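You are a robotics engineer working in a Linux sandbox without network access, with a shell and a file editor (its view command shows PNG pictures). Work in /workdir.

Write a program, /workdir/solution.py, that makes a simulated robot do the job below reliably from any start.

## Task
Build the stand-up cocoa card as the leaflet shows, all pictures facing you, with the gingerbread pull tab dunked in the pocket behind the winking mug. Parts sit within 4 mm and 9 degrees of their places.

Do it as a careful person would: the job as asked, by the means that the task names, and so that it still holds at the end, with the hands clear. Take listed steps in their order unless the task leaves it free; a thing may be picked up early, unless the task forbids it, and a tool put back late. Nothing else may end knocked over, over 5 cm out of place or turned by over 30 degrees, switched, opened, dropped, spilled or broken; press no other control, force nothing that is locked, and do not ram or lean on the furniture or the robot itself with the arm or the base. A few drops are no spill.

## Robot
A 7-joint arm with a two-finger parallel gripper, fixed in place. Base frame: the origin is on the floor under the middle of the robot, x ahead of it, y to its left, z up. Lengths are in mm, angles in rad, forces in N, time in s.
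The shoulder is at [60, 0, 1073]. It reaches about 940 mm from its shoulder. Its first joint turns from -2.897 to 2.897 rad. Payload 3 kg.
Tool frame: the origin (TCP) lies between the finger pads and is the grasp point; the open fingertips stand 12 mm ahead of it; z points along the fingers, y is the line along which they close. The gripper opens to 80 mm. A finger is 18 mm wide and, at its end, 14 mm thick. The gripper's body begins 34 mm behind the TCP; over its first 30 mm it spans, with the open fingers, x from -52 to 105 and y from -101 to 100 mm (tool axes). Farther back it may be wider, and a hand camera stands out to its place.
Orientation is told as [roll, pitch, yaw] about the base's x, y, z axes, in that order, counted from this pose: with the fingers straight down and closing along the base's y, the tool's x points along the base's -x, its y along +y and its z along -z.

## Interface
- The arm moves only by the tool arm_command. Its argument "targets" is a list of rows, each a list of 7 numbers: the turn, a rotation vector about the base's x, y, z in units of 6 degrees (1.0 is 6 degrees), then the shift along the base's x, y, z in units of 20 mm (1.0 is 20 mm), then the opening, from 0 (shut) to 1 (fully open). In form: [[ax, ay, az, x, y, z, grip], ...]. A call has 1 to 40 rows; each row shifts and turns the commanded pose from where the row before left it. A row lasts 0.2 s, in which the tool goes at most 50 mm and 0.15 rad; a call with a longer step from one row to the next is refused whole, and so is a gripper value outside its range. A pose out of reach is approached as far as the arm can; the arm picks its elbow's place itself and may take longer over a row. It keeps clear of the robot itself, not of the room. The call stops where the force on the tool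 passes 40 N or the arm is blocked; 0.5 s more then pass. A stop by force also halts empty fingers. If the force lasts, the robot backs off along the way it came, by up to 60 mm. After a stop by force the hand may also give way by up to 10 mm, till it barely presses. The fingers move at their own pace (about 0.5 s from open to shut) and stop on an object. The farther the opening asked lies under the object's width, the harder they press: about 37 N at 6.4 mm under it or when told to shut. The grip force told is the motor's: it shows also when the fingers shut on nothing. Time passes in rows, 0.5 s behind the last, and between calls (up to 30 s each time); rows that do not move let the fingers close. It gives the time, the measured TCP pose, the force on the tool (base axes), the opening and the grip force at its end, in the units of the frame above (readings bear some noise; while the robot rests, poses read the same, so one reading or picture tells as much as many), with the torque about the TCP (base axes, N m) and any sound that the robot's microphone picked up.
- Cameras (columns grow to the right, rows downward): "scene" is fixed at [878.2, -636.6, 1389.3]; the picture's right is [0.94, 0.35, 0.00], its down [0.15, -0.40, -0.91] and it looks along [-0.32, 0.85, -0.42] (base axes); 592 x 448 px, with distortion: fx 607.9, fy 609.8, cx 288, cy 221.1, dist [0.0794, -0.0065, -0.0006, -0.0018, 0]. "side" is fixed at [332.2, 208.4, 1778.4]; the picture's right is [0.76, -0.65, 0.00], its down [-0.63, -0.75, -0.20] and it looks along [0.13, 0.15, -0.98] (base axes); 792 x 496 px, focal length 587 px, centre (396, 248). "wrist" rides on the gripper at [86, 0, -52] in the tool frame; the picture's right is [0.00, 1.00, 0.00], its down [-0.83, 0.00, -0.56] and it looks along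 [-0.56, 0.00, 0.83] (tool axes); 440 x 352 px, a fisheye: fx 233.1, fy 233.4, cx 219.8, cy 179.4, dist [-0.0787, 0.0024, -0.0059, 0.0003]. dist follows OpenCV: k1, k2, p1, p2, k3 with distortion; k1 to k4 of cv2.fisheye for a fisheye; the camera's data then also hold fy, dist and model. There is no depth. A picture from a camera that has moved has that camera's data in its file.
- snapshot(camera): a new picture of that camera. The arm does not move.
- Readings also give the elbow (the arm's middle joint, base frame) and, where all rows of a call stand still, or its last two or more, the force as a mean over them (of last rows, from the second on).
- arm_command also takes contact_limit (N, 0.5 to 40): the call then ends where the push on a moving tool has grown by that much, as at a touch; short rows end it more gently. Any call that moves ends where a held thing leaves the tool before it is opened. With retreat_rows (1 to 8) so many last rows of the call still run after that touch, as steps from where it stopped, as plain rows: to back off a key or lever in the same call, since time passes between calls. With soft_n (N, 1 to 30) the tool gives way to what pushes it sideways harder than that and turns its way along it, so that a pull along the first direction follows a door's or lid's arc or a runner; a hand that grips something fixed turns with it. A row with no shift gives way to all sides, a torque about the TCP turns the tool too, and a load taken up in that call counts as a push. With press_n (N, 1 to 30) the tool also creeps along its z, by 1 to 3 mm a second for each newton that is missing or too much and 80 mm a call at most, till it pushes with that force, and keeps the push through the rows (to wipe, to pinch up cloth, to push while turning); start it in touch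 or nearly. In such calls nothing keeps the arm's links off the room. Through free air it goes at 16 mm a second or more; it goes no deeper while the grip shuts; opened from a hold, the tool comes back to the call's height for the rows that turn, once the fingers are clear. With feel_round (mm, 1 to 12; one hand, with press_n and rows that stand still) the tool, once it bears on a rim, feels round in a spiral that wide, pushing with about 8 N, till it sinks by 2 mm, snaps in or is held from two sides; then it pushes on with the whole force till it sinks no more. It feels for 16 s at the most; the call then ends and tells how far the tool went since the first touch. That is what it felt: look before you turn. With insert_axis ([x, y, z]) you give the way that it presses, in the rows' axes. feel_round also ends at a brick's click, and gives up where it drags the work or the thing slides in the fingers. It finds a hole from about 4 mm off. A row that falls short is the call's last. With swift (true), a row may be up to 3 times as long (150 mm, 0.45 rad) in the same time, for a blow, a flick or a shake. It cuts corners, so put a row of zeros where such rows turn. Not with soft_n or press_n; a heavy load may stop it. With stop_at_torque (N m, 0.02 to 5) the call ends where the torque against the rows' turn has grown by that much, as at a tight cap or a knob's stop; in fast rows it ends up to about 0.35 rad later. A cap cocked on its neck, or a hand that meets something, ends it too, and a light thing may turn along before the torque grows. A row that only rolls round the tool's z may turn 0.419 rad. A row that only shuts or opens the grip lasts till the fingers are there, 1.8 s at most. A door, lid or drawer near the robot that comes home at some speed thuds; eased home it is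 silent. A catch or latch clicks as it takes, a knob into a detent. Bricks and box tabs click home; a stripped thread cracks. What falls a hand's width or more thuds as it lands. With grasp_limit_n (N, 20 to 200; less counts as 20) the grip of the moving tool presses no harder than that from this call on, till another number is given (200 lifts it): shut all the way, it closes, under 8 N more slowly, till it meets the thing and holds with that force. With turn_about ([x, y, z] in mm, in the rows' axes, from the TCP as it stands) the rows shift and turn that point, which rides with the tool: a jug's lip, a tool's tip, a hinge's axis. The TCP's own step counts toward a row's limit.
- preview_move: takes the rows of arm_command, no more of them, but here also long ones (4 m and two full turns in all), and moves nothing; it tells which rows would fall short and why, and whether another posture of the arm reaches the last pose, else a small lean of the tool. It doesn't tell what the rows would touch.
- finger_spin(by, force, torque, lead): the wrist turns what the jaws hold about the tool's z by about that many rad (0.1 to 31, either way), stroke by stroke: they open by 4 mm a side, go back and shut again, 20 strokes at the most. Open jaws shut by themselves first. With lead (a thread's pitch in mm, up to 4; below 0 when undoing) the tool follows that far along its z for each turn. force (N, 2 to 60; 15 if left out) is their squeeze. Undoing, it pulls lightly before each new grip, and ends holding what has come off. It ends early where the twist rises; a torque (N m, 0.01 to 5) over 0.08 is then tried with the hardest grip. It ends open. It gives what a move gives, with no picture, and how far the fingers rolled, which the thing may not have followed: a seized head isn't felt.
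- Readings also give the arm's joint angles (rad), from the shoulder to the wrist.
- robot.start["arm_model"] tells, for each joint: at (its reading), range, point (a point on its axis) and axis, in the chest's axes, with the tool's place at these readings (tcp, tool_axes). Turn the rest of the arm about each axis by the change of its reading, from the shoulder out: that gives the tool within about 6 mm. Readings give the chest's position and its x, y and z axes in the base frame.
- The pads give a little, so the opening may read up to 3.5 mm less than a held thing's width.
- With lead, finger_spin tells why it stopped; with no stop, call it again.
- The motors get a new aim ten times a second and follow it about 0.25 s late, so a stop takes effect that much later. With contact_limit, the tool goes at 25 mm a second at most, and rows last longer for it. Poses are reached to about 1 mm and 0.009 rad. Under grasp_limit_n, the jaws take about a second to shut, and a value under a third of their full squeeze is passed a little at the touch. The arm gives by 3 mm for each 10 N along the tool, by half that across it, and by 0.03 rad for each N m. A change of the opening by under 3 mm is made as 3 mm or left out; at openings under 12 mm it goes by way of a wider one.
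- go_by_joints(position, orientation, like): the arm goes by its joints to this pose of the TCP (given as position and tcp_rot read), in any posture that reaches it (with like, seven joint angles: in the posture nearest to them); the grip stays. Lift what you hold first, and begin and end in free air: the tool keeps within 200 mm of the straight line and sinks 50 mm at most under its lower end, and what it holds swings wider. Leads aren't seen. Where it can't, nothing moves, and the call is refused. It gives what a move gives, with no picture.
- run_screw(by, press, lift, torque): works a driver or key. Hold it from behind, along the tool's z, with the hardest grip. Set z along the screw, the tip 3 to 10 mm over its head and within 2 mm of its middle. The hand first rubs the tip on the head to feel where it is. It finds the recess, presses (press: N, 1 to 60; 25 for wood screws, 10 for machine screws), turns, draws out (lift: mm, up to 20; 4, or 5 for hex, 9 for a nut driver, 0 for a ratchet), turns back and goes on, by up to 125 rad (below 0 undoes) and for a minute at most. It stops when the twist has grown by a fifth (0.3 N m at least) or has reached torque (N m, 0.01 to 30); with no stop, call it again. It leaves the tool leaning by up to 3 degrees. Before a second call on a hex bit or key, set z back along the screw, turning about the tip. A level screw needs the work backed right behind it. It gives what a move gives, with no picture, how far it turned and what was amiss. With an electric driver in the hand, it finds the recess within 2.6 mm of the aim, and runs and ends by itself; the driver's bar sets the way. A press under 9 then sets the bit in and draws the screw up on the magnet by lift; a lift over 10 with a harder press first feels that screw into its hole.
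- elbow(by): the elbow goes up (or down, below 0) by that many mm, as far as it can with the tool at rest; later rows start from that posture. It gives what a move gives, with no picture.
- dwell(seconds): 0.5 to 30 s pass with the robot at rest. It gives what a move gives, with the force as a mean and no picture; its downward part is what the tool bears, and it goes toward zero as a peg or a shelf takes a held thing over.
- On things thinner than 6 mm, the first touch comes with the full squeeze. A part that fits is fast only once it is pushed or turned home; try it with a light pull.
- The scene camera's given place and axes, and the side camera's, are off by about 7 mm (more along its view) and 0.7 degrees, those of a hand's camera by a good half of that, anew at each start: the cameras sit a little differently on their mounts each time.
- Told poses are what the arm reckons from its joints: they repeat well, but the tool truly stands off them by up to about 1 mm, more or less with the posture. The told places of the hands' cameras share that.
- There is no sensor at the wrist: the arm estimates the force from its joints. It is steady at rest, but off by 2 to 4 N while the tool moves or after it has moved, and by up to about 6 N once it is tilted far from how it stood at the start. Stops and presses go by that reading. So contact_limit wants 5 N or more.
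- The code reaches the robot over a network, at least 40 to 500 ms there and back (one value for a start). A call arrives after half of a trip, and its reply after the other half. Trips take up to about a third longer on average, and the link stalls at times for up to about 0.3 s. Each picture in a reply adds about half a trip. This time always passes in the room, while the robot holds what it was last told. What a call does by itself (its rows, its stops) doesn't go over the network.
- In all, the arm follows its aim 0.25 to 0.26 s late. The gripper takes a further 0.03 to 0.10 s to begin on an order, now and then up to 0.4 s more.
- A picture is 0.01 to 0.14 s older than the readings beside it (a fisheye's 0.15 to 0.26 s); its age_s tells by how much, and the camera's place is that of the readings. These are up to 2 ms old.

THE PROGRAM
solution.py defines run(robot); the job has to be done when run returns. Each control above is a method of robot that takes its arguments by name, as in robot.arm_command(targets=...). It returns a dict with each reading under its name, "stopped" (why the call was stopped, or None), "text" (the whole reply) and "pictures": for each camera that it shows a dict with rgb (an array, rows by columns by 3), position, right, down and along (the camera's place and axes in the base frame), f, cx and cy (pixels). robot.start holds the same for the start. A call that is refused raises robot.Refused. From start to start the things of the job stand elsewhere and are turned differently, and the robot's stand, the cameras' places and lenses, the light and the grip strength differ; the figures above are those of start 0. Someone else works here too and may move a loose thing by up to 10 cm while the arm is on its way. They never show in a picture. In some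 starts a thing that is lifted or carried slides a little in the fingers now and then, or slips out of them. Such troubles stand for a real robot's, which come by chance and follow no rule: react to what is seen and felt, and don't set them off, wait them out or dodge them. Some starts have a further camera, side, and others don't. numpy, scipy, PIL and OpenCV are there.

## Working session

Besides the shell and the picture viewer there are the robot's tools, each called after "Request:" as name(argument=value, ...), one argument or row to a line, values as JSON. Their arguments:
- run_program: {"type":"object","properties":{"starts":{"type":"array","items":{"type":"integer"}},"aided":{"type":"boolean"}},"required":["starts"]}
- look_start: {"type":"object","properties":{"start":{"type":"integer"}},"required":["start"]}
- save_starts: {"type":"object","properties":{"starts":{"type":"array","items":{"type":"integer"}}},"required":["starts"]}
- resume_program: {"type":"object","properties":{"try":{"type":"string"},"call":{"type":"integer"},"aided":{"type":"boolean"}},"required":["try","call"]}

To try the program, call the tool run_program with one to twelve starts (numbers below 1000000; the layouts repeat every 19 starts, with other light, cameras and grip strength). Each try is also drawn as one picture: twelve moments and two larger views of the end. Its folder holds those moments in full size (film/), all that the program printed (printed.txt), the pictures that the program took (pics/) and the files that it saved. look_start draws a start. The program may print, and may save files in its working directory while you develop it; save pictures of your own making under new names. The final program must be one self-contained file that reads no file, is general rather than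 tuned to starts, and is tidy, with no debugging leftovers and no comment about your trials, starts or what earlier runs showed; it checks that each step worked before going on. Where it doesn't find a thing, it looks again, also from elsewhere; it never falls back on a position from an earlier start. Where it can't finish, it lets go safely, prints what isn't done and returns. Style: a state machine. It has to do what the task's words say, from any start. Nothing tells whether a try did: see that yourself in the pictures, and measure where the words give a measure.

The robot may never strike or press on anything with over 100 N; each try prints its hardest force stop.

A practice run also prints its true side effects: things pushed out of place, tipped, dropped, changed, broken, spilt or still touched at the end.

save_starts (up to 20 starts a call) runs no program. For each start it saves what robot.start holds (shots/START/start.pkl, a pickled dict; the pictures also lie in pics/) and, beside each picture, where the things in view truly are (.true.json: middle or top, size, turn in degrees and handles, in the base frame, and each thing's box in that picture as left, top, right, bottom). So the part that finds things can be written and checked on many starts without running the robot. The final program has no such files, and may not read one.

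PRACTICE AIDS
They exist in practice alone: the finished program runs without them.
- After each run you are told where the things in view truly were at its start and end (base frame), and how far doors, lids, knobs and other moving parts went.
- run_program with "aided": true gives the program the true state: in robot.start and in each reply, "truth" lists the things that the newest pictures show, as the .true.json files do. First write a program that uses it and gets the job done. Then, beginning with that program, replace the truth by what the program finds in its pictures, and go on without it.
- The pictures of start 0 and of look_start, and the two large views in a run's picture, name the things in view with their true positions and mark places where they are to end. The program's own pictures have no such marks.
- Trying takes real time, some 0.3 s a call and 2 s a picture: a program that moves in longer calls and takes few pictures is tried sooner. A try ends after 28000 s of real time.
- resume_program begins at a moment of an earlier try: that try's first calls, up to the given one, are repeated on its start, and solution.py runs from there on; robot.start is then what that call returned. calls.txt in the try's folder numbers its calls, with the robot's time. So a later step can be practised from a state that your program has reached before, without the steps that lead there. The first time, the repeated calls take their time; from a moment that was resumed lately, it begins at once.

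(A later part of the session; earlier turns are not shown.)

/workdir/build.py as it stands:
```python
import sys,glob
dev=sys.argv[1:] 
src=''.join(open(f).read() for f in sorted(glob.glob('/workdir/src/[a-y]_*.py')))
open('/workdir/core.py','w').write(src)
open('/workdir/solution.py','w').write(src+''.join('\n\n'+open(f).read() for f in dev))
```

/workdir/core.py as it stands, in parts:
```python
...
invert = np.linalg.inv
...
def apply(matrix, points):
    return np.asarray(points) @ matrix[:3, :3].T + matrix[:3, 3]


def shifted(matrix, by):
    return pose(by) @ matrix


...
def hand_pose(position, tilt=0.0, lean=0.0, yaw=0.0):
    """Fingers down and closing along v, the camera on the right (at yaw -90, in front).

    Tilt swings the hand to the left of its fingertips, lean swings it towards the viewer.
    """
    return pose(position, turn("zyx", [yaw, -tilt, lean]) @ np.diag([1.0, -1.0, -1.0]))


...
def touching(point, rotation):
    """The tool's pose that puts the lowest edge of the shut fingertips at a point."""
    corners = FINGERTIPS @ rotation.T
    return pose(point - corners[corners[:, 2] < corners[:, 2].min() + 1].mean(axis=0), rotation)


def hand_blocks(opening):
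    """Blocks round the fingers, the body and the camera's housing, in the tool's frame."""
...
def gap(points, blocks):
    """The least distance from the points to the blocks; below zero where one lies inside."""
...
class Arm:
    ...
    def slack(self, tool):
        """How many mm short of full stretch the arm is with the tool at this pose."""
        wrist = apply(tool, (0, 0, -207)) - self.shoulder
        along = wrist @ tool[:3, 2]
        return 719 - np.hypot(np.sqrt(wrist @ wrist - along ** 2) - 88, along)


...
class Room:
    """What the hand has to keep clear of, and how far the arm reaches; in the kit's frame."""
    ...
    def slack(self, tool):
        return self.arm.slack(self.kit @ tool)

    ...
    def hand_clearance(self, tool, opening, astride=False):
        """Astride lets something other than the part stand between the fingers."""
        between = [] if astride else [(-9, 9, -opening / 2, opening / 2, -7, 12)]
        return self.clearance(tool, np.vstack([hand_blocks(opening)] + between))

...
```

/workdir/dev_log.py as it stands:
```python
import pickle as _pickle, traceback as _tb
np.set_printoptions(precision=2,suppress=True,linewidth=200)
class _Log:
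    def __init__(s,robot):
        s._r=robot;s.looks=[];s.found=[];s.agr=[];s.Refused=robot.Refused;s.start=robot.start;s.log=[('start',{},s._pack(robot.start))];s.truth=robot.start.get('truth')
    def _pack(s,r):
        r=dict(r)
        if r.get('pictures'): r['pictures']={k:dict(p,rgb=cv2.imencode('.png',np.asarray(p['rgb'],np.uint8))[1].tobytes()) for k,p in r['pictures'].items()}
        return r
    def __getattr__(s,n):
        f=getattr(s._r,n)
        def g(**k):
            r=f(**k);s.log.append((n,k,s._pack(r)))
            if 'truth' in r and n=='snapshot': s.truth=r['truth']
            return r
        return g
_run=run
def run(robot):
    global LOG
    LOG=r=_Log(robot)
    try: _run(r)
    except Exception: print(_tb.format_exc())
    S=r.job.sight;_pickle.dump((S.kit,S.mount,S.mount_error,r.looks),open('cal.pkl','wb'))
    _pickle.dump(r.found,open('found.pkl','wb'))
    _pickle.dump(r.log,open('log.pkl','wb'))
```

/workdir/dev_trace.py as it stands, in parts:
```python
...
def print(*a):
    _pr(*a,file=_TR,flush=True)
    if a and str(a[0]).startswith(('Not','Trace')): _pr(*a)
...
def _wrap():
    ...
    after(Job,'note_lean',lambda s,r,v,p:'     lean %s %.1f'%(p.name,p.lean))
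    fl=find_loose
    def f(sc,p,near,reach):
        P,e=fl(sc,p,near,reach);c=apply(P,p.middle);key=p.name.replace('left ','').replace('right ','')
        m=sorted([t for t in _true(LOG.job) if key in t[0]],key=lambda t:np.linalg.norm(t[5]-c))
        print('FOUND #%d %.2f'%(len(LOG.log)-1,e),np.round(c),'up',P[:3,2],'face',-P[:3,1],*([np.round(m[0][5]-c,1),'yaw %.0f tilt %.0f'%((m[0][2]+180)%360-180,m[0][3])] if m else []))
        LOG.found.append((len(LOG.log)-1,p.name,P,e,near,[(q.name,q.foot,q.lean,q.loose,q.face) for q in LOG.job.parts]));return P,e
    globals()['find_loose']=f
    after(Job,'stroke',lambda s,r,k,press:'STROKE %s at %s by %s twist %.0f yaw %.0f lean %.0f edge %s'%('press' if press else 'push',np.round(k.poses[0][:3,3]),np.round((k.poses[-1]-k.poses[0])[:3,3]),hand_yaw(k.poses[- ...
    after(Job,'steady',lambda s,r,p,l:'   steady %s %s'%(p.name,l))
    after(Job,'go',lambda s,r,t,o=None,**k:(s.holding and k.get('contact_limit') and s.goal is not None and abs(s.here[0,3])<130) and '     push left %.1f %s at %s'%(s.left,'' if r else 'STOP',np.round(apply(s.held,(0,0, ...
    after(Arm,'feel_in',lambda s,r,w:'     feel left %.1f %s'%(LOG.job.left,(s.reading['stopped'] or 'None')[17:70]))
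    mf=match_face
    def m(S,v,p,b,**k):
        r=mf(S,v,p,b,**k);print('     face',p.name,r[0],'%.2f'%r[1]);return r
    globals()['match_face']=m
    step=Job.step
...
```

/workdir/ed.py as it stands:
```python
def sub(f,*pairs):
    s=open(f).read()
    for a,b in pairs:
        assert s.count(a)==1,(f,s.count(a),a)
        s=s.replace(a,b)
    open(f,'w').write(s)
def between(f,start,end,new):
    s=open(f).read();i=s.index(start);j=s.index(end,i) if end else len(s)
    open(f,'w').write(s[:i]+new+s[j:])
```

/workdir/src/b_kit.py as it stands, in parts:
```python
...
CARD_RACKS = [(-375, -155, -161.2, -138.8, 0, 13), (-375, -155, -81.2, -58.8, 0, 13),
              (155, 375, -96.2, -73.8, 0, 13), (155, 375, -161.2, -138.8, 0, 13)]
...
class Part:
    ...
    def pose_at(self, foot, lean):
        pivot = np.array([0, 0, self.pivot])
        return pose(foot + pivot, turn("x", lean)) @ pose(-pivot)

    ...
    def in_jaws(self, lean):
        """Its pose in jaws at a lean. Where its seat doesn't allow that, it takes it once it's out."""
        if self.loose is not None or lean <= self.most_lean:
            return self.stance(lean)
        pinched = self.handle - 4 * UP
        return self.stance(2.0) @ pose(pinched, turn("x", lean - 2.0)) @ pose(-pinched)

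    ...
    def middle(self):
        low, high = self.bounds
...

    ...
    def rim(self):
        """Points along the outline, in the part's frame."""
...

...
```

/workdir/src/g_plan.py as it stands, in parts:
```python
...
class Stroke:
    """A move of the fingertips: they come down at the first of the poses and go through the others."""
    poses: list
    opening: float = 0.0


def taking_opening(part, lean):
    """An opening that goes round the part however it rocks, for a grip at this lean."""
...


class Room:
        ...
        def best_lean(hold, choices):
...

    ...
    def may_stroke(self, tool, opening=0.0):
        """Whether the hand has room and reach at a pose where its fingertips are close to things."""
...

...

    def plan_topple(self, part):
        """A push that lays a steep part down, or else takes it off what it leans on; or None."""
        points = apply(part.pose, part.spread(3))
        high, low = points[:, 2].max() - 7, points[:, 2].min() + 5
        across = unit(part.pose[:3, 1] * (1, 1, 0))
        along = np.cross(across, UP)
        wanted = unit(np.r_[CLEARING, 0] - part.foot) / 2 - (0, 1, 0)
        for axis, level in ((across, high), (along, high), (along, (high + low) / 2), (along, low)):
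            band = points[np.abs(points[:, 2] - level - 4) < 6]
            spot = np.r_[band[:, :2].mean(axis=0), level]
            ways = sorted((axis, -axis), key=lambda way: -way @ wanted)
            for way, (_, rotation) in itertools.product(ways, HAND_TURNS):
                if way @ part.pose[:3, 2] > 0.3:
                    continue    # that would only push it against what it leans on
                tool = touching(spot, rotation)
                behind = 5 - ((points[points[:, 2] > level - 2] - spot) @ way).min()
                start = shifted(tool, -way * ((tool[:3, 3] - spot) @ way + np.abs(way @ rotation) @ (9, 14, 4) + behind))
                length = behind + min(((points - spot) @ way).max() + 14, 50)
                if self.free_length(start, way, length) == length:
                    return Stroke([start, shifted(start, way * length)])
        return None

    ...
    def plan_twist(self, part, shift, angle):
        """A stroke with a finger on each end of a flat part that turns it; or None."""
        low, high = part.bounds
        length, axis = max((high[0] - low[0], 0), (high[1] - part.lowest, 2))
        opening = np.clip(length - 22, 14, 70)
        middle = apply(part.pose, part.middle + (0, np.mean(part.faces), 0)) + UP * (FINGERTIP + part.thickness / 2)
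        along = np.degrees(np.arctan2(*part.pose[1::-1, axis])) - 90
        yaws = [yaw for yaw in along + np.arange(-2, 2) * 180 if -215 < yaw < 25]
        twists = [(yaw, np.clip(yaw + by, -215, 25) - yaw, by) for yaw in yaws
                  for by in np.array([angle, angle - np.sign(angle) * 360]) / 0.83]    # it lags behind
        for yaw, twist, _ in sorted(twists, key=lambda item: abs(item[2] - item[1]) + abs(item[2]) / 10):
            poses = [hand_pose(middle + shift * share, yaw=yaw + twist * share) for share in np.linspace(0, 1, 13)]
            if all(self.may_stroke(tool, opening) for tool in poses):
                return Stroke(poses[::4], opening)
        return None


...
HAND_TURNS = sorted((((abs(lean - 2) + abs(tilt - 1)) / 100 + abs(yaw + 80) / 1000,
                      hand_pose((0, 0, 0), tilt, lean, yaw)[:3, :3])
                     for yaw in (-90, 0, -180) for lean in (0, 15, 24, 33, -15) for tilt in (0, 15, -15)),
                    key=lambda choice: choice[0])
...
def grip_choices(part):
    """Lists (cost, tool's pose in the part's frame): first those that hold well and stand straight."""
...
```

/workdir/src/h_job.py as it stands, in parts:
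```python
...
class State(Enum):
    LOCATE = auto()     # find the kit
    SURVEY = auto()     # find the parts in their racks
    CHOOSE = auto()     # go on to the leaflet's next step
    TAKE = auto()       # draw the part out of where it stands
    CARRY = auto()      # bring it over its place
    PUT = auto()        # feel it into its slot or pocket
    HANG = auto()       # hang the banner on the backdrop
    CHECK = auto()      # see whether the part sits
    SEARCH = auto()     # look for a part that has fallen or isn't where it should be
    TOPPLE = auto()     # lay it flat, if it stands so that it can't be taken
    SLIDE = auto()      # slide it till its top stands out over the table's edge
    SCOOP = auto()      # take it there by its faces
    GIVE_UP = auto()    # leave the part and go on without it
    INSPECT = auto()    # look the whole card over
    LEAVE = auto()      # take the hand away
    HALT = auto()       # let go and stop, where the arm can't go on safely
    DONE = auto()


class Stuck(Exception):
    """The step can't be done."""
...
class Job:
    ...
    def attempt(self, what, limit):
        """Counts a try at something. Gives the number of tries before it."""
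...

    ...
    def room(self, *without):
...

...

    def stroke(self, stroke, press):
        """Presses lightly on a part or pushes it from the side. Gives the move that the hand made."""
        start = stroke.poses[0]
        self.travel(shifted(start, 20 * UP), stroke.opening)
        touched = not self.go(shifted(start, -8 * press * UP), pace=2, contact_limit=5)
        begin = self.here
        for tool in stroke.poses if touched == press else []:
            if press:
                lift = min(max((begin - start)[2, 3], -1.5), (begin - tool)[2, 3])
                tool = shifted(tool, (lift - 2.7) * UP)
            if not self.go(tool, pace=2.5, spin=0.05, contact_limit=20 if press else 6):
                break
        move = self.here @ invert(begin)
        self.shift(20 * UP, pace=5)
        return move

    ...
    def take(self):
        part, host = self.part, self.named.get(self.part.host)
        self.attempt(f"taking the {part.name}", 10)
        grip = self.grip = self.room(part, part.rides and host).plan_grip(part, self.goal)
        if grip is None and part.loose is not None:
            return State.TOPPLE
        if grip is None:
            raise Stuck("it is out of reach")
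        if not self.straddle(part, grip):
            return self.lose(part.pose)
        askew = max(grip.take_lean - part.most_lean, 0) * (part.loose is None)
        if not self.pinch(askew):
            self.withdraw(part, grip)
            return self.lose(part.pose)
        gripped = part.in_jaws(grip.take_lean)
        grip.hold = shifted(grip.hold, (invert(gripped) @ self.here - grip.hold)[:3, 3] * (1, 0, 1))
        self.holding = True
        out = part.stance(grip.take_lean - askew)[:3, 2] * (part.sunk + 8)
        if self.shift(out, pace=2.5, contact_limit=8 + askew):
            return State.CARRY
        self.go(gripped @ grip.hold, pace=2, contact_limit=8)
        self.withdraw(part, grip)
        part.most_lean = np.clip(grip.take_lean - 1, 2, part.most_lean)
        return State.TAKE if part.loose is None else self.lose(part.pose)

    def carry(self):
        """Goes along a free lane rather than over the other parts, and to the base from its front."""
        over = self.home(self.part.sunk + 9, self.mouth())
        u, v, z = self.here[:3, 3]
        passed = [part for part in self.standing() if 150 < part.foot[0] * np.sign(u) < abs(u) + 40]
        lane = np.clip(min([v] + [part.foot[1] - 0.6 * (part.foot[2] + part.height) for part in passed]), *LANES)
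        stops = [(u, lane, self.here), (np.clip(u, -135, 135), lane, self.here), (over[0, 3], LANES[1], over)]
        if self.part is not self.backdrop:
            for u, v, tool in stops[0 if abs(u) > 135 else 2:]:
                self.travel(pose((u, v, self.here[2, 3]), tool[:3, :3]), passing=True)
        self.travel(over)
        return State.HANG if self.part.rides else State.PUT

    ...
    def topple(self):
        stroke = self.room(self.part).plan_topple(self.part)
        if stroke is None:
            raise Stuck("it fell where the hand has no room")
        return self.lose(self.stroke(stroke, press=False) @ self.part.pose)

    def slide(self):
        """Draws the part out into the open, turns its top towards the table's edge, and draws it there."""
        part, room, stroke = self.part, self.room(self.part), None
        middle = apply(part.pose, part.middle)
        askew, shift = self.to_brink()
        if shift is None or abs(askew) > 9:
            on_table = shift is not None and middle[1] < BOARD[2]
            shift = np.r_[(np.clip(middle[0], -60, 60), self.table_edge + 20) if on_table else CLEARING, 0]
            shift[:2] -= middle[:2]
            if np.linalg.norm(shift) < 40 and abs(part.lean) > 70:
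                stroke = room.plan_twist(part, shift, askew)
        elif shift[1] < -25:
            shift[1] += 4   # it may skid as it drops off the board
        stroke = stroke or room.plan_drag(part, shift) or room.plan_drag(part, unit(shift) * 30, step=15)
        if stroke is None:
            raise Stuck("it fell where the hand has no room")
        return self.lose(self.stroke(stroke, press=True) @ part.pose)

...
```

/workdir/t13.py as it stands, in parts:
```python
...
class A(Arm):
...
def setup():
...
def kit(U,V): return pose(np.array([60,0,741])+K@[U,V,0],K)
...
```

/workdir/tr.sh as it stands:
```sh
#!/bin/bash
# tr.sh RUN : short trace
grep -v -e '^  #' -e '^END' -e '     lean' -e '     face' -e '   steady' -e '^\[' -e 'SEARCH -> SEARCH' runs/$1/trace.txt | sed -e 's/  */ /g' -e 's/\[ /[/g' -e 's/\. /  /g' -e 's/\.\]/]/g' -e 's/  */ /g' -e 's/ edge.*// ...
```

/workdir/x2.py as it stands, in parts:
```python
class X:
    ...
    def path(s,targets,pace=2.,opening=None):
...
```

View /workdir/v/a.png

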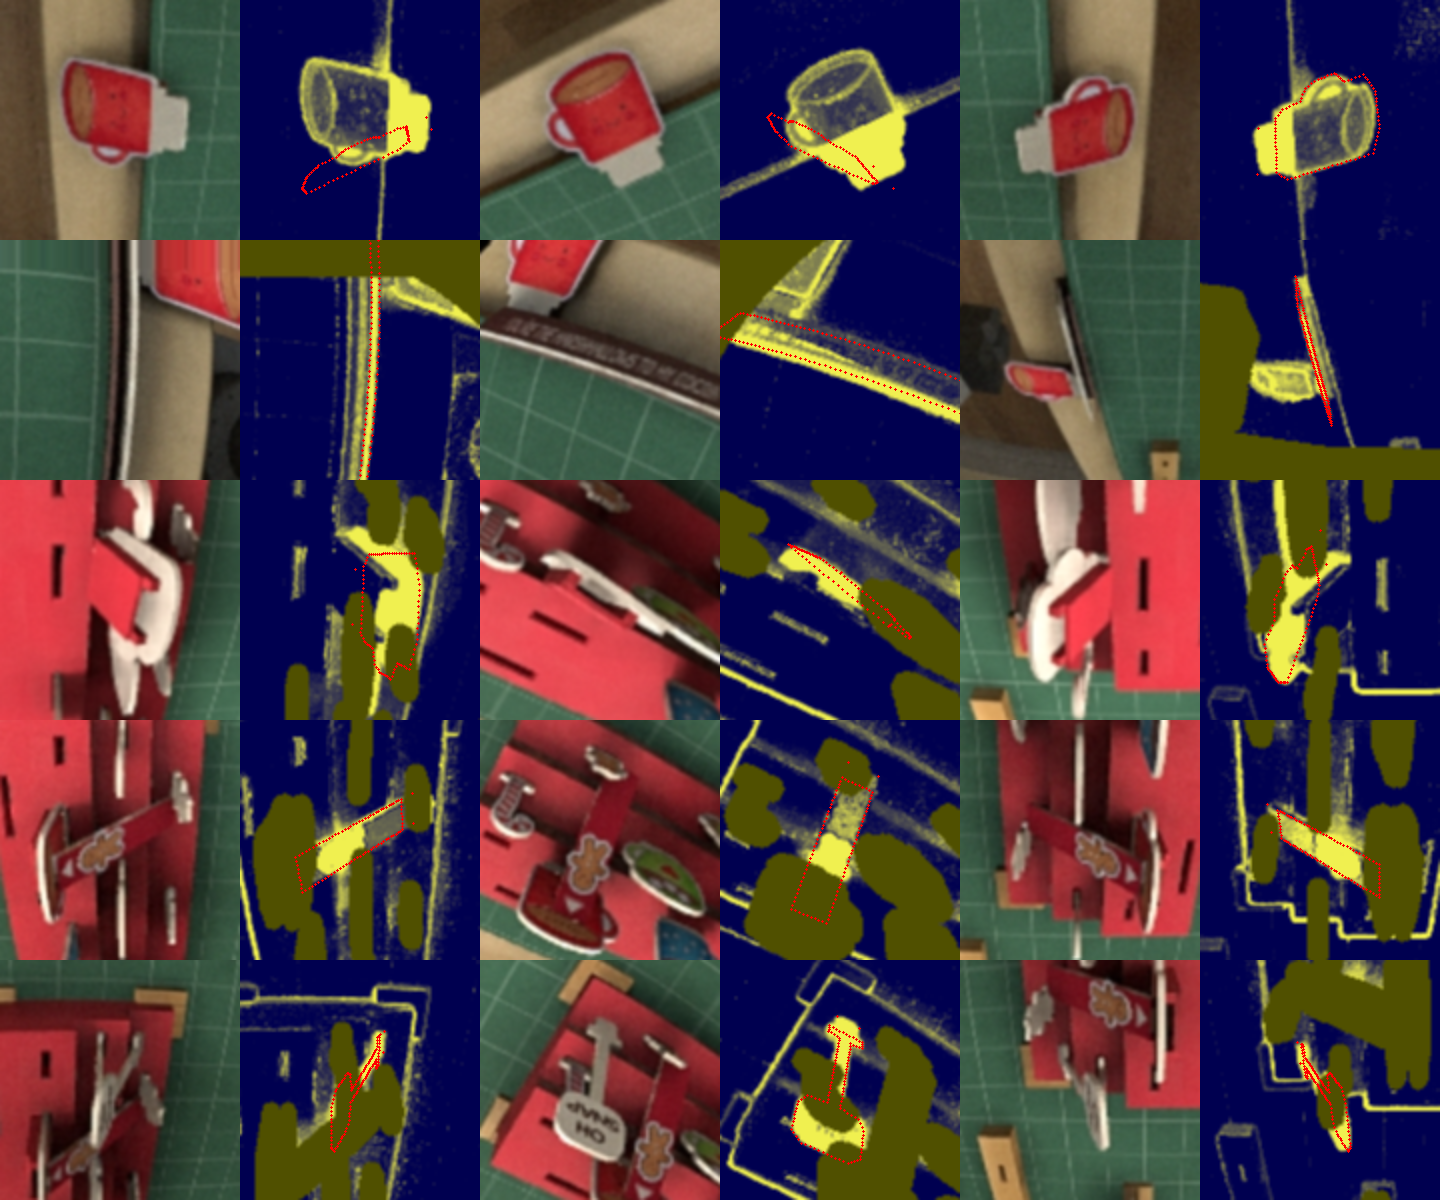

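```bash
cd /workdir && cat > /tmp/e3.py <<'EOF'
import sys; sys.path.insert(0,'/workdir')
from ed import *
between('src/g_plan.py',"        leans = [((lean / 4) ** 2, lean) for lean in np.arange(part.most_lean + 0.1)]","            if cost + taking < best_cost:",
'''        def takes(leans):
            return [(cost, lean, part.in_jaws(lean), taking_opening(part, lean)) for cost, lean in leans]

        leans = [((lean / 4) ** 2, lean) for lean in np.arange(part.most_lean + 0.1)]
        puts = [(cost, lean, part.pose_at(goal, lean), part.thickness + 8) for cost, lean in leans]
        if part.loose is None:
            square, askew = takes(leans), takes((7 + lean / 5, lean) for lean in range(10, 32, 3))
        else:
            square, askew = takes(((by / 12) ** 2, part.lean + by) for by in (0, 5, -5, 10, -10, 17, -17, 24, -24)
                                  if abs(part.lean + by) <= max(abs(part.lean), 12)), []
        best_cost, best = 18.0, None
        own = part.rim()
        for cost, hold in grip_choices(part):
            if cost >= best_cost:
                break
            if gap(apply(invert(hold), own), hand_blocks(0)[-3:]) < 4:
                continue
            # Held askew, the part rubs on its seat, and would turn in a grip off its middle.
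            taking, take_lean = best_lean(hold, square + askew if abs(hold[0, 3]) < 16 else square)
''')
EOF
python3 /tmp/e3.py && python3 build.py && python3 t13.py "[(188,768)]" | grep -e banner -e cane; grep -n "" runs/032_start3/calls.txt | sed -n '430,442p' | cut -c1-100; cat dev_res.py mkres.py | head -40
```

```text
left candy cane    u   -0.8 depth 17.0 tilt   0 leans 0.0 0.0 clear  6.1 12.0 slack  54  42  H 138 0.1s
right candy cane   u   -7.7 depth 16.0 tilt   6 leans 25.0 2.0 clear  4.7 12.0 slack  14  13  H 119 4.3s
banner             NONE 0.7s
430:430 724.5 s arm_command
431:431 725.7 s arm_command
432:432 727.4 s arm_command
433:433 727.5 s snapshot
434:434 731.3 s arm_command
435:435 732.4 s arm_command
436:436 732.5 s snapshot
437:437 737.8 s arm_command
438:438 739.2 s arm_command
439:439 739.4 s snapshot
440:440 740.6 s arm_command
441:441 742.4 s arm_command
442:442 743.4 s arm_command

KIT=np.array([[0.7089902829666773, 0.7052182489547646, 0.0, 560.8935219764371], [-0.7052182489547649, 0.7089902829666778, 0.0, 305.6392168206389], [0.0, 0.0, 0.9999999999999641, 741.602864675042], [0.0, 0.0, 0.0, 1.0]]);MOUNT=np.array([[0.00020559604796579044, -0.8262209424784837, -0.5633461741595751, 86.09545527072635], [0.9999990953481721, -0.0005789873451867443, 0.0012141155178991697, 0.4244715851287424], [-0.0013292979732741528, -0.5633459141447814, 0.8262200759986882, -52.07189650473424], [0.0, 0.0, 0.0, 1.0]]);ME=np.array([2.460853149517002, -3.2837909727462407, 0.7423619531740532, 5.56826812254992, 5.769998047148762, 1.3875950057833644])
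np.set_printoptions(precision=1,suppress=True,linewidth=200)
def resumed(robot):
    job=Job.__new__(Job)
    arm=job.arm=Arm.__new__(Arm);arm.robot=robot;arm.reading=robot.snapshot(camera='wrist') if 'position' not in robot.start else robot.start
    arm.aim=arm.pose;arm.opening=arm.width;arm.shoulder=np.array([60,0,1073.])
    job.sight=Sight(MOUNT);job.sight.kit=KIT;job.sight.mount_error=ME
    job.parts=leaflet_parts();job.named={p.name:p for p in job.parts};job.backdrop=job.named['backdrop']
    for p in job.parts: p.foot=np.array(p.place,float)
    job.placed=[];job.undone={};job.part=job.goal=job.grip=None;job.holding=False;job.drift=np.zeros(6);job.trim=np.eye(4);job.tries=Counter();job.overviews=[]
    return job
def truth(job,key,cam='wrist'):
    T=job.arm.robot.snapshot(camera=cam)['truth']
    for t in T:
        if key in t['name']: return np.round(apply(invert(job.sight.kit),t['centre']),1),(t['yaw']+45+180)%360-180,t['tilt'],np.array(t['foot_top_z'])-741
def state(job):
    r=job.arm.reading
    return 't%.0f'%r['t'],np.round(job.here[:3,3],1),'F',np.array(r['contact_force'])@KIT[:3,:3],'w',r['width'],(r['stopped'] or '')[:70]
"""mkres.py RUN exp.py : builds a solution.py for resuming, with the calibration of RUN embedded"""
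import sys,pickle,subprocess,numpy as np
kit,mount,me,looks=pickle.load(open(f'runs/{sys.argv[1]}/cal.pkl','rb'))
open('dev_res.py','w').write(f'''
KIT=np.array({kit.tolist()});MOUNT=np.array({mount.tolist()});ME=np.array({me.tolist()})
np.set_printoptions(precision=1,suppress=True,linewidth=200)
def resumed(robot):
    job=Job.__new__(Job)
    arm=job.arm=Arm.__new__(Arm);arm.robot=robot;arm.reading=robot.snapshot(camera='wrist') if 'position' not in robot.start else robot.start
    arm.aim=arm.pose;arm.opening=arm.width;arm.shoulder=np.array([60,0,1073.])
    job.sight=Sight(MOUNT);job.sight.kit=KIT;job.sight.mount_error=ME
    job.parts=leaflet_parts();job.named={{p.name:p for p in job.parts}};job.backdrop=job.named['backdrop']
    for p in job.parts: p.foot=np.array(p.place,float)
    job.placed=[];job.undone={{}};job.part=job.goal=job.grip=None;job.holding=False;job.drift=np.zeros(6);job.trim=np.eye(4);job.tries=Counter();job.overviews=[]
    return job
def truth(job,key,cam='wrist'):
    T=job.arm.robot.snapshot(camera=cam)['truth']
    for t in T:
        if key in t['name']: return np.round(apply(invert(job.sight.kit),t['centre']),1),(t['yaw']+45+180)%360-180,t['tilt'],np.array(t['foot_top_z'])-741
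def state(job):
    r=job.arm.reading
```

```bash
cd /workdir && cat > t28.py <<'EOF'
from t13 import *
U,V=188,768
parts=setup()
for p in parts[:13]: p.foot=np.array(p.place,float);p.lean=0
b=parts[13];parts[12].lean=5
R=Room(A(),kit(U,V),parts[:12])
goal=np.array(b.place,float)
for u in (-10,-15,-20,-25,-30):
  for tilt in (12,18,24,30):
    hold=hand_pose((u,0,19),tilt)
    s=''
    for lean in (22,25,28,31,35):
        a=b.in_jaws(lean)@hold
        s+=' | %d: %3.0f cl %4.1f'%(lean,R.slack(a),R.hand_clearance(a,taking_opening(b,lean),True))
    c=b.pose_at(goal,6)@hold
    print(u,tilt,s,'put %3.0f %4.1f'%(R.slack(c),R.hand_clearance(c,15,True)))
EOF
python3 t28.py
```

```text
-10 12  | 22: -10 cl  5.9 | 25:  -5 cl  5.8 | 28:  -0 cl  3.3 | 31:   4 cl -1.8 | 35:   8 cl -4.9 put  12 12.0
-10 18  | 22:  -5 cl  5.9 | 25:  -1 cl  5.0 | 28:   3 cl  0.2 | 31:   7 cl -2.5 | 35:  11 cl -7.1 put  14 12.0
-10 24  | 22:  -2 cl  5.7 | 25:   2 cl  0.6 | 28:   6 cl -1.4 | 31:   9 cl -4.8 | 35:  12 cl -9.5 put  14 12.0
-10 30  | 22:  -0 cl  2.0 | 25:   4 cl -1.4 | 28:   7 cl -5.3 | 31:  10 cl -7.3 | 35:  13 cl -10.0 put  14 12.0
-15 12  | 22:  -8 cl  5.9 | 25:  -3 cl  5.8 | 28:   2 cl  3.2 | 31:   6 cl -1.2 | 35:  10 cl -4.9 put  13 12.0
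-15 18  | 22:  -3 cl  5.9 | 25:   2 cl  5.0 | 28:   6 cl -0.1 | 31:   9 cl -2.5 | 35:  13 cl -6.8 put  14 12.0
-15 24  | 22:   0 cl  5.8 | 25:   4 cl  1.0 | 28:   8 cl -1.0 | 31:  11 cl -5.2 | 35:  14 cl -9.5 put  14 12.0
-15 30  | 22:   2 cl  1.7 | 25:   6 cl -1.9 | 28:   9 cl -4.5 | 31:  12 cl -7.3 | 35:  15 cl -10.5 put  14 12.0
-20 12  | 22:  -5 cl  5.9 | 25:  -0 cl  5.8 | 28:   4 cl  3.3 | 31:   8 cl -1.0 | 35:  13 cl -4.9 put  13 12.0
-20 18  | 22:  -1 cl  5.9 | 25:   4 cl  4.7 | 28:   8 cl -0.4 | 31:  12 cl -2.7 | 35:  15 cl -7.1 put  14 12.0
-20 24  | 22:   2 cl  5.9 | 25:   7 cl  1.7 | 28:  10 cl -1.0 | 31:  14 cl -5.6 | 35:  17 cl -9.5 put  15 12.0
-20 30  | 22:   4 cl  1.8 | 25:   8 cl -1.1 | 28:  12 cl -3.8 | 31:  14 cl -7.3 | 35:  17 cl -11.0 put  14 12.0
-25 12  | 22:  -3 cl  5.9 | 25:   2 cl  5.8 | 28:   7 cl  3.6 | 31:  11 cl -1.2 | 35:  15 cl -4.9 put  14 12.0
-25 18  | 22:   1 cl  5.9 | 25:   6 cl  4.6 | 28:  10 cl -0.7 | 31:  14 cl -2.5 | 35:  18 cl -7.4 put  15 12.0
-25 24  | 22:   4 cl  5.9 | 25:   9 cl  1.3 | 28:  13 cl -1.4 | 31:  16 cl -6.0 | 35:  19 cl -9.5 put  15 12.0
-25 30  | 22:   6 cl  2.1 | 25:  10 cl -0.3 | 28:  14 cl -4.2 | 31:  17 cl -7.3 | 35:  19 cl -11.4 put  14 12.0
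-30 12  | 22:  -1 cl  5.9 | 25:   4 cl  5.8 | 28:   9 cl  3.8 | 31:  13 cl -1.4 | 35:  17 cl -4.9 put  14 12.0
-30 18  | 22:   4 cl  5.9 | 25:   8 cl  4.5 | 28:  13 cl -0.7 | 31:  16 cl -2.5 | 35:  20 cl -7.6 put  15 12.0
-30 24  | 22:   7 cl  5.9 | 25:  11 cl  1.0 | 28:  15 cl -1.8 | 31:  18 cl -5.4 | 35:  21 cl -9.5 put  15 12.0
-30 30  | 22:   8 cl  2.7 | 25:  12 cl -0.3 | 28:  16 cl -4.7 | 31:  19 cl -7.3 | 35:  22 cl -11.3 put  14 12.0
```

```bash
cd /workdir && cp -r src bak/src_032_askew && cp bak/src_031/* src/ && cat > /tmp/e4.py <<'EOF'
import sys; sys.path.insert(0,'/workdir')
from ed import *
sub('src/g_plan.py',
('''    poses: list
    opening: float = 0.0
''','''    poses: list
    press: bool = True      # whether they press on the thing, or push it from the side
    force: float = 20.0     # the most that they may push with
    opening: float = 0.0
'''),
("return Stroke([start, shifted(start, way * length)])","return Stroke([start, shifted(start, way * length)], press=False, force=6)"),
("return Stroke(poses[::4], opening)","return Stroke(poses[::4], opening=opening)"),
('''    def plan_topple(self, part):''','''    def plan_draw(self, part):
        """A pull behind a card rack that draws the board nearer at the part's end; or None."""
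        spots = [np.array([u, back + 15, 4]) for left, right, _, back, _, _ in CARD_RACKS
                 for u in np.arange(left + 15, right - 10, 20)]
        spots.sort(key=lambda spot: abs(spot[0] - part.foot[0]))
        for spot, (_, rotation) in itertools.product(spots, HAND_TURNS):
            start = touching(spot, rotation)
            if self.may_stroke(start):
                return Stroke([start, shifted(start, (0, -45, 0))], press=False, force=25)
        return None

    def plan_topple(self, part):'''),
)
sub('src/h_job.py',
('''    TAKE = auto()       # draw the part out of where it stands
''','''    TAKE = auto()       # draw the part out of where it stands
    DRAW_NEAR = auto()  # pull the board a little nearer, if the part is out of reach
'''),
('''    def stroke(self, stroke, press):
        """Presses lightly on a part or pushes it from the side. Gives the move that the hand made."""
        start = stroke.poses[0]
''','''    def stroke(self, stroke):
        """Does a stroke, and gives the move that the hand made in it."""
        start, press = stroke.poses[0], stroke.press
'''),
("contact_limit=20 if press else 6)","contact_limit=stroke.force)"),
("self.stroke(stroke, press=False)","self.stroke(stroke)"),
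("self.stroke(stroke, press=True)","self.stroke(stroke)"),
('''        if grip is None and part.loose is not None:
            return State.TOPPLE
        if grip is None:
            raise Stuck("it is out of reach")
''','''        if grip is None:
            return State.DRAW_NEAR if part.loose is None else State.TOPPLE
'''),
('''    def carry(self):''','''    def draw_near(self):
        self.attempt("bringing the board within reach", 2)
        stroke = self.room().plan_draw(self.part)
        if stroke is None:
            raise Stuck("it is out of reach")
        self.stroke(stroke)
        self.after_locating = State.TAKE
        return State.LOCATE

    def carry(self):'''),
)
sub('dev_trace.py',("lambda s,r,k,press:'STROKE %s at %s by %s twist %.0f yaw %.0f lean %.0f edge %s'%('press' if press","lambda s,r,k:'STROKE %s at %s by %s twist %.0f yaw %.0f lean %.0f edge %s'%('press' if k.press"))
EOF
python3 /tmp/e4.py; sed -n '/def locate/,/def survey/p' src/h_job.py; sed -n '/^CALIBRATING/,/^class Sight/p;/def fit_kit/,/def _fit/p' src/d_view.py
```

```text
    def locate(self):
        """Finds the kit roughly in wide views, then well from above."""
        sight, arm, first = self.sight, self.arm, not self.overviews
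        before = self.attempt("finding the kit", 8)
        if before:
            up = shifted(arm.aim, (0, 0, max(arm.robot.start["position"][2] - arm.aim[2, 3], 0)))
            arm.move(up, pace=10)
            arm.move(pose(arm.shoulder) @ pose(rotation=turn("z", 12 * (-1) ** before))
                     @ pose(-arm.shoulder) @ up, rest=1)
        views = [arm.view(camera) for camera in arm.robot.start["pictures"]]
        sight.kit, _ = search_board(views, [view.told for view in views], (400, 0), 900,
                                    np.arange(600, 901, 20), np.arange(-180, 180, 5), 10)
        self.trim, self.drift, views = np.eye(4), np.zeros(6), []
        for position, yaw in (((-190, -70, 230), -90), ((190, -90, 230), -90), ((-40, -70, 230), 0)):
            self.go(hand_pose(position, yaw=yaw), None if self.holding else 80 if yaw else 22, rest=1)
            views.append(arm.view())
        if first:
            sight.find_fingers(views)
        yaw = np.degrees(np.arctan2(sight.kit[1, 0], sight.kit[0, 0]))
        sight.kit, _ = search_board(views, [view.told @ nudge(sight.mount_error) for view in views],
                                    sight.kit[:2, 3], 60, sight.kit[2, 3] + np.arange(-60, 61, 5),
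                                    yaw + np.arange(-6, 6.1, 1.5), 4)
        if not sight.fit_kit(views, (6, 4, 3, 2), CALIBRATING if first else FINDING_AGAIN):
            return State.LOCATE
        self.overviews = views
        return self.after_locating

    def survey(self):
CALIBRATING = TOOL_DOUBT + [4, 4, 8, 8, 8, 8] + [50, 50, 50, 50]
FINDING_AGAIN = TOOL_DOUBT + SURE + [50, 50, 5, 50]
FOLLOWING_BOARD = TOOL_DOUBT + SURE + [3, 3, 0, 8]
FOLLOWING_BASE = SURE + SURE + [1, 1, 0, 5]


class Sight:
    def fit_kit(self, views, reaches, doubt):
        """Fits the kit's pose, and the mount if in doubt, to views. Tells whether they agree."""
        for view in views:
            view.kit = self.kit
        lines = [np.concatenate(pair) for pair in zip(self.board, self.base)]
        agreement = self._fit(views, lines, reaches, doubt)
        self.kit = views[0].kit
        return agreement > 0.5

    def follow(self, view, at_base):
        """Fits the kit's pose to a view, and tells whether it's still about where it was.

        The board slides easily and the base has some play on it, so at the base its own edges count.
        """
        view.kit = self.kit
        if self._fit([view], self.board, (8, 5, 3, 2), FOLLOWING_BOARD) < 0.45:
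            return False
        if at_base:
            self._fit([view], self.base, (6, 4, 2), FOLLOWING_BASE)
        self.kit = view.kit
        return True

    def find_fingers(self, views):
        """Shifts the mount so that the dark pads lie about where they show."""
        shifts = mesh(np.arange(-11, 12), np.arange(-11, 12), np.arange(-20, 21, 2)).reshape(-1, 3)
        score = -0.0005 * (shifts ** 2).sum(axis=1)
        for view in views:
            points, directions, _ = pad_lines(view.opening)
            for sign in (1, -1):
                beside = apply(invert(self.mount), points + sign * np.cross((1.2, 0, 0), directions))
                grey = view.colours(view.pixels(beside - shifts[:, None])).mean(axis=2)
                score += sign * np.log(grey + 10).mean(axis=1)
        self.mount_error = np.r_[shifts[score.argmax()], 0, 0, 0]
```

```bash
cd /workdir && python3 build.py dev_trace.py dev_log.py && python3 -c "import solution"
```

```text
(no output)
```

Request:
run_program(
  starts=[3,4,11],
  aided=true,
)

```text
start 3: the program ran to its end; ended at 1070 s after 585 calls; force stops 0; side effects: none; picture: runs/033_start3/film.png
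truly, at the start (base frame, mm): gingerbread man cutout middle [834.0, 99.0, 764.0], turned -45.0 degrees; tree biscuit cutout middle [807.0, 218.0, 767.0], turned -45.0 degrees; gingerbread girl cutout middle [760.0, 173.0, 766.0], turned -45.0 degrees; candy cane cutout middle [914.0, 111.0, 773.0], turned -45.0 degrees; snowflake cup cutout middle [488.0, 446.0, 770.0], turned -45.0 degrees; marshmallow cup cutout middle [395.0, 538.0, 770.0], turned -45.0 degrees; candy cane cutout middle [795.0, 138.0, 773.0], turned -45.0 degrees; cream topped mug cutout middle [553.0, 494.0, 777.0], turned -45.0 degrees; dotted mug cutout middle [446.0, 600.0, 773.0], turned -45.0 degrees; winking mug cutout middle [504.0, 549.0, 773.0], turned -45.0 degrees; speech bubble cutout middle [880.0, 145.0, 784.0], turned -45.0 degrees; gingerbread pull tab middle [841.0, 181.0, 784.0], turned -45.0 degrees; snowflake backdrop middle [574.0, 617.0, 795.0], turned -45.0 degrees; folded greeting banner middle [916.0, 237.0, 773.0], turned -45.0 degrees
truly, at the end (base frame, mm): gingerbread man cutout middle [639.0, 415.0, 765.0], turned -49.0 degrees; tree biscuit cutout middle [685.0, 363.0, 768.0], turned -49.0 degrees; gingerbread girl cutout middle [731.0, 309.0, 767.0], turned -49.0 degrees; candy cane cutout middle [642.0, 454.0, 788.0], turned -49.0 degrees; snowflake cup cutout middle [675.0, 415.0, 785.0], turned -49.0 degrees; marshmallow cup cutout middle [720.0, 364.0, 785.0], turned -49.0 degrees; candy cane cutout middle [771.0, 305.0, 788.0], turned -49.0 degrees; cream topped mug cutout middle [673.0, 459.0, 806.0], turned -49.0 degrees; dotted mug cutout middle [717.0, 408.0, 802.0], turned -49.0 degrees; winking mug cutout middle [765.0, 359.0, 802.0], turned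 -49.0 degrees; speech bubble cutout middle [788.0, 321.0, 813.0], turned -49.0 degrees; gingerbread pull tab middle [771.0, 357.0, 829.0], turned -49.0 degrees; snowflake backdrop middle [748.0, 413.0, 824.0], turned -49.0 degrees; folded greeting banner middle [713.0, 454.0, 867.0], turned -49.0 degrees; green project board middle [685.0, 360.0, 755.0], turned -50.0 degrees; stepped card base middle [716.0, 385.0, 762.0], turned -49.0 degrees

start 4: the program ran to its end; ended at 470 s after 303 calls; force stops 0; side effects: none; picture: runs/033_start4/film.png
truly, at the start (base frame, mm): gingerbread man cutout middle [764.0, 28.0, 764.0], turned -45.0 degrees; tree biscuit cutout middle [736.0, 148.0, 767.0], turned -45.0 degrees; gingerbread girl cutout middle [689.0, 103.0, 766.0], turned -45.0 degrees; candy cane cutout middle [843.0, 41.0, 773.0], turned -45.0 degrees; snowflake cup cutout middle [417.0, 375.0, 770.0], turned -45.0 degrees; marshmallow cup cutout middle [325.0, 467.0, 770.0], turned -45.0 degrees; candy cane cutout middle [724.0, 68.0, 773.0], turned -45.0 degrees; cream topped mug cutout middle [482.0, 423.0, 777.0], turned -45.0 degrees; dotted mug cutout middle [376.0, 530.0, 773.0], turned -45.0 degrees; winking mug cutout middle [433.0, 478.0, 773.0], turned -45.0 degrees; speech bubble cutout middle [810.0, 74.0, 784.0], turned -45.0 degrees; gingerbread pull tab middle [771.0, 110.0, 784.0], turned -45.0 degrees; snowflake backdrop middle [503.0, 546.0, 795.0], turned -45.0 degrees; folded greeting banner middle [845.0, 166.0, 773.0], turned -45.0 degrees; green project board middle [636.0, 311.0, 755.0], turned -45.0 degrees; stepped card base middle [665.0, 339.0, 762.0], turned -45.0 degrees
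truly, at the end (base frame, mm): gingerbread man cutout middle [586.0, 363.0, 765.0], turned -45.0 degrees; tree biscuit cutout middle [635.0, 315.0, 768.0], turned -45.0 degrees; gingerbread girl cutout middle [685.0, 264.0, 767.0], turned -45.0 degrees; candy cane cutout middle [585.0, 402.0, 788.0], turned -45.0 degrees; snowflake cup cutout middle [621.0, 366.0, 785.0], turned -45.0 degrees; marshmallow cup cutout middle [670.0, 319.0, 785.0], turned -45.0 degrees; candy cane cutout middle [725.0, 264.0, 788.0], turned -45.0 degrees; cream topped mug cutout middle [615.0, 410.0, 806.0], turned -45.0 degrees; dotted mug cutout middle [337.0, 490.0, 751.0], turned -45.0 degrees; winking mug cutout middle [433.0, 478.0, 773.0], turned -45.0 degrees; speech bubble cutout middle [810.0, 75.0, 784.0], turned -45.0 degrees; gingerbread pull tab middle [770.0, 110.0, 784.0], turned -45.0 degrees; snowflake backdrop middle [509.0, 551.0, 795.0], turned -45.0 degrees; folded greeting banner middle [845.0, 166.0, 773.0], turned -45.0 degrees; red box lid flap middle [135.0, 799.0, 731.0], turned to 0.0 degrees (shut 90.0, open 0.0); green project board middle [637.0, 311.0, 755.0], turned -45.0 degrees
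truly, parts that move: red box lid flap turns from 90 (shut) to 0 (open) degrees: 0 at the start, 0 to 0 on the way, 0 at the end
Traceback (most recent call last):
  File "solution.py", line 2025, in run
    try: _run(r)
         ~~~~^^^
  File "solution.py", line 1926, in run
    Job(robot).run()
    ~~~~~~~~~~~~~~^^
  File "solution.py", line 1920, in run
    state = self.step(state)
  File "solution.py", line 1986, in st
    r=step(self,s);g=self.grip
  File "solution.py", line 1900, in step
    return getattr(self, state.name.lower())()
           ~~~~~~~~~~~~~~~~~~~~~~~~~~~~~~~~~^^
  File "solution.py", line 1792, in search
    where, evidence = find_loose(Scene(self.sight, views, self.standing()), part, spot, self.likely)
                      ~~~~~~~~~~^^^^^^^^^^^^^^^^^^^^^^^^^^^^^^^^^^^^^^^^^^^^^^^^^^^^^^^^^^^^^^^^^^^^
  File "solution.py", line 1971, in f
    m=sorted([t for t in _true(LOG.job) if key in t[0]],key=lambda t:np.linalg.norm(t[5]-c))
                         ~~~~~^^^^^^^^^
  File "solution.py", line 1942, in _true
    return [(t['name'],(np.array(t['centre'])-LOG.O)@_K,t['yaw']+45,t['tilt'],np.array(t['foot_top_z'])-741,apply(invert(job.sight.kit),t['centre'])) for t in T]
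                                                        ~^^^^^^^
KeyError: 'yaw'

start 11: the program ran to its end; ended at 778 s after 511 calls; force stops 0; side effects: none; picture: runs/033_start11/film.png
truly, at the start (base frame, mm): gingerbread man cutout middle [658.0, -7.0, 764.0], turned -45.0 degrees; tree biscuit cutout middle [630.0, 112.0, 767.0], turned -45.0 degrees; gingerbread girl cutout middle [583.0, 67.0, 766.0], turned -45.0 degrees; candy cane cutout middle [737.0, 5.0, 773.0], turned -45.0 degrees; snowflake cup cutout middle [311.0, 340.0, 770.0], turned -45.0 degrees; marshmallow cup cutout middle [219.0, 432.0, 770.0], turned -45.0 degrees; candy cane cutout middle [618.0, 32.0, 773.0], turned -45.0 degrees; cream topped mug cutout middle [376.0, 388.0, 777.0], turned -45.0 degrees; dotted mug cutout middle [270.0, 494.0, 773.0], turned -45.0 degrees; winking mug cutout middle [327.0, 443.0, 773.0], turned -45.0 degrees; speech bubble cutout middle [704.0, 39.0, 784.0], turned -45.0 degrees; gingerbread pull tab middle [665.0, 75.0, 784.0], turned -45.0 degrees; snowflake backdrop middle [397.0, 511.0, 795.0], turned -45.0 degrees; folded greeting banner middle [739.0, 131.0, 773.0], turned -45.0 degrees; stepped card base middle [559.0, 304.0, 762.0], turned -45.0 degrees; green project board middle [530.0, 276.0, 755.0], turned -45.0 degrees
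truly, at the end (base frame, mm): gingerbread man cutout middle [481.0, 328.0, 765.0], turned -45.0 degrees; tree biscuit cutout middle [530.0, 279.0, 768.0], turned -45.0 degrees; gingerbread girl cutout middle [580.0, 229.0, 767.0], turned -45.0 degrees; candy cane cutout middle [481.0, 367.0, 788.0], turned -45.0 degrees; snowflake cup cutout middle [517.0, 331.0, 785.0], turned -45.0 degrees; marshmallow cup cutout middle [564.0, 283.0, 785.0], turned -45.0 degrees; candy cane cutout middle [619.0, 228.0, 788.0], turned -45.0 degrees; cream topped mug cutout middle [511.0, 374.0, 806.0], turned -45.0 degrees; dotted mug cutout middle [559.0, 327.0, 802.0], turned -45.0 degrees; winking mug cutout middle [610.0, 282.0, 802.0], turned -45.0 degrees; speech bubble cutout middle [640.0, 250.0, 813.0], turned -45.0 degrees; gingerbread pull tab middle [664.0, 329.0, 742.0], turned -45.0 degrees; snowflake backdrop middle [589.0, 333.0, 824.0], turned -45.0 degrees; folded greeting banner middle [551.0, 370.0, 867.0], turned -45.0 degrees; green project board middle [530.0, 276.0, 755.0], turned -45.0 degrees; stepped card base middle [559.0, 304.0, 762.0], turned -45.0 degrees
Not done: the pull tab (it fell where the hand has no room).
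Not done: the speech bubble (it wasn't seen to sit at its place).
```

```bash
cd /workdir && sed -i "s/ for t in T\]$/ for t in T if 'yaw' in t]/" dev_trace.py && ./tr.sh 033_start11 | sed -n '/TOOK winking/,$p' | head -40; ./tr.sh 033_start4 | sed -n '/TOOK dotted/,+6p'; ./tr.sh 033_start3 | grep -v -e "push left 0" -e "push left -" | head -50
```

```text
TOOK winking mug [-1.1 3.1 34.8] tilt 0 0.0 0.0 w 8.1 21.9
 push left -0.4 STOP at [-0.2 -0.6]
TOOK pull tab [-1.3 0 66.4] tilt 0 0.0 0.0 w 1.9 22.3
 push left 28.2 STOP at [-0.1 3.1]
 feel left -5.5 
! #356 pull tab CHECK -> SEARCH [45 12 156]
FOUND #365 1.75 [59 74 26] up [-0.01 0.78 -0.63] [-1.9 -1.7 -1.1] yaw 0 tilt 129
FOUND #373 1.94 [59 74 26] up [-0.01 0.77 -0.64] [-0.7 -3.1 -0.9] yaw 0 tilt 129
STROKE press at [61 45 57] by [-10 -6 0] twist 0 yaw -90 lean -15
FOUND #388 2.24 [59 93 1] up [0 1 0.01] [-0.9 -2.2 -1.1] yaw 0 tilt 90
! #388 pull tab SLIDE -> GIVE_UP [71 68 182]
TOOK speech bubble [-0 0 66.7] tilt 0 0.0 0.0 w 1.9 22.3
 push left -0.5 STOP at [-1.1 -0.7]
TOOK backdrop [0.1 0 88.9] tilt 0 0.0 0.0 w 1.9 21.9
 push left 8.5 STOP at [-0.1 -0.1]
 feel left -0.2 
TOOK banner [0 0 19] tilt 0 0.0 0.0 w 6.5 21.9
 push left 9.4 at [0 -9.4]
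 push left 0.3 at [-0.1 -4.3]
Not done: the pull tab (it fell where the hand has no room).
Not done: the speech bubble (it wasn't seen to sit at its place).
TOOK dotted mug [1.2 0 43.8] tilt 0 0.0 0.0 w 1.5 42.5
! #294 dotted mug CARRY -> SEARCH [-333 -113 84]
Traceback (most recent call last):
 File "solution.py", line 2025, in run
 try: _run(r)
 ~~~~^^^
 File "solution.py", line 1926, in run
TOOK gingerbread man [0.1 0 36 ] tilt 0 4.0 0.0 w 1.3 29.7
 push left 7.1 STOP at [-0 -0.4]
 feel left 0.7 
TOOK tree biscuit [-0.7 0 31.9] tilt 12 0.0 1.0 w 1.8 30.0
TOOK gingerbread girl [0.7 0 31.2] tilt 0 0.0 0.0 w 1.8 30.4
TOOK snowflake cup [0.1 0 37.9] tilt 0 0.0 0.0 w 1.8 30.2
 push left 3.9 STOP at [-0.7 0.3]
 feel left -0.0 
TOOK marshmallow cup [0.5 0 37.9] tilt 0 0.0 0.0 w 1.8 30.4
STROKE push at [350 -120 18] by [0 -45 0] twist 0 yaw -90 lean 24
! #179 left candy cane DRAW_NEAR -> LOCATE [349 -166 39]
! #190 left candy cane LOCATE -> TAKE [-38 -72 251]
TOOK left candy cane [-7.6 0 51.4] tilt 12 5.0 2.0 w 1.5 30.5
! #203 left candy cane CARRY -> SEARCH [159 -178 91]
FOUND #212 3.18 [193 -184 1] up [-0.94 -0.35 -0.03] [-2.5 -0.6 -0.2] yaw -70 tilt 90
STROKE press at [211 -176 16] by [-193 0 0] twist 0 yaw -90 lean 24
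FOUND #227 3.36 [10 -181 2] up [-0.92 -0.39 -0.02] [-2.7 -0.8 -0.4] yaw -69 tilt 90
STROKE press at [10 -181 14] by [-10 23 0] twist 81 yaw -67 lean 0
FOUND #244 3.38 [2 -159 1] up [0.14 -0.99 -0.03] [-2.2 -0.8 -0.4] yaw 5 tilt 90
STROKE press at [1 -147 15] by [-0 -48 -0] twist 0 yaw -90 lean -15
FOUND #259 2.43 [1 -204 -1] up [0.14 -0.94 -0.32] [-2.3 -1 -0.6] yaw 5 tilt 110
STROKE press at [0 -187 13] by [-0 -8 0] twist 0 yaw -90 lean 0
FOUND #274 2.11 [0 -212 -4] up [0.12 -0.96 -0.27] [1 -1.2 -1.1] yaw 5 tilt 111
! #274 left candy cane SEARCH -> SCOOP [21 -207 118]
SCOOPED [-5 0 44.5] [0.12 0 -0.99] w 1.5
 push left 15.5 STOP at [-0.7 0.3]
 feel left 8.4 
TOOK right candy cane [-1.1 0 42.5] tilt 0 0.0 0.0 w 2.4 29.7
TOOK cream topped mug [1 0 49.2] tilt 0 0.0 0.0 w 2.4 30.3
TOOK dotted mug [1.3 0 44.2] tilt 0 0.0 0.0 w 1.8 29.9
TOOK winking mug [-7.7 3.1 35.1] tilt 6 0.0 2.0 w 8.4 19.3
 push left 9.5 STOP at [-0.3 0.4]
 feel left 0.8 
TOOK pull tab [-2.1 0 68 ] tilt 6 0.0 2.0 w 1.8 29.8
 push left 40.8 STOP at [0.3 0.9]
 feel left -0.1 
TOOK speech bubble [-9.8 0 67.3] tilt 12 0.0 2.0 w 1.8 30.1
TOOK backdrop [0.2 0 89.7] tilt 6 2.0 4.0 w 1.8 30.1
 push left 6.1 STOP at [-0.1 1 ]
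 feel left 5.7 
STROKE push at [250 -53 17] by [0 -45 0] twist 0 yaw -90 lean 15
! #518 banner DRAW_NEAR -> LOCATE [250 -97 35]
! #529 banner LOCATE -> TAKE [-34 -69 248]
TOOK banner [-44.2 0 19.7] tilt 24 4.0 1.0 w 6.6 26.5
 push left 13.6 STOP at [0.3 -12.1]
```

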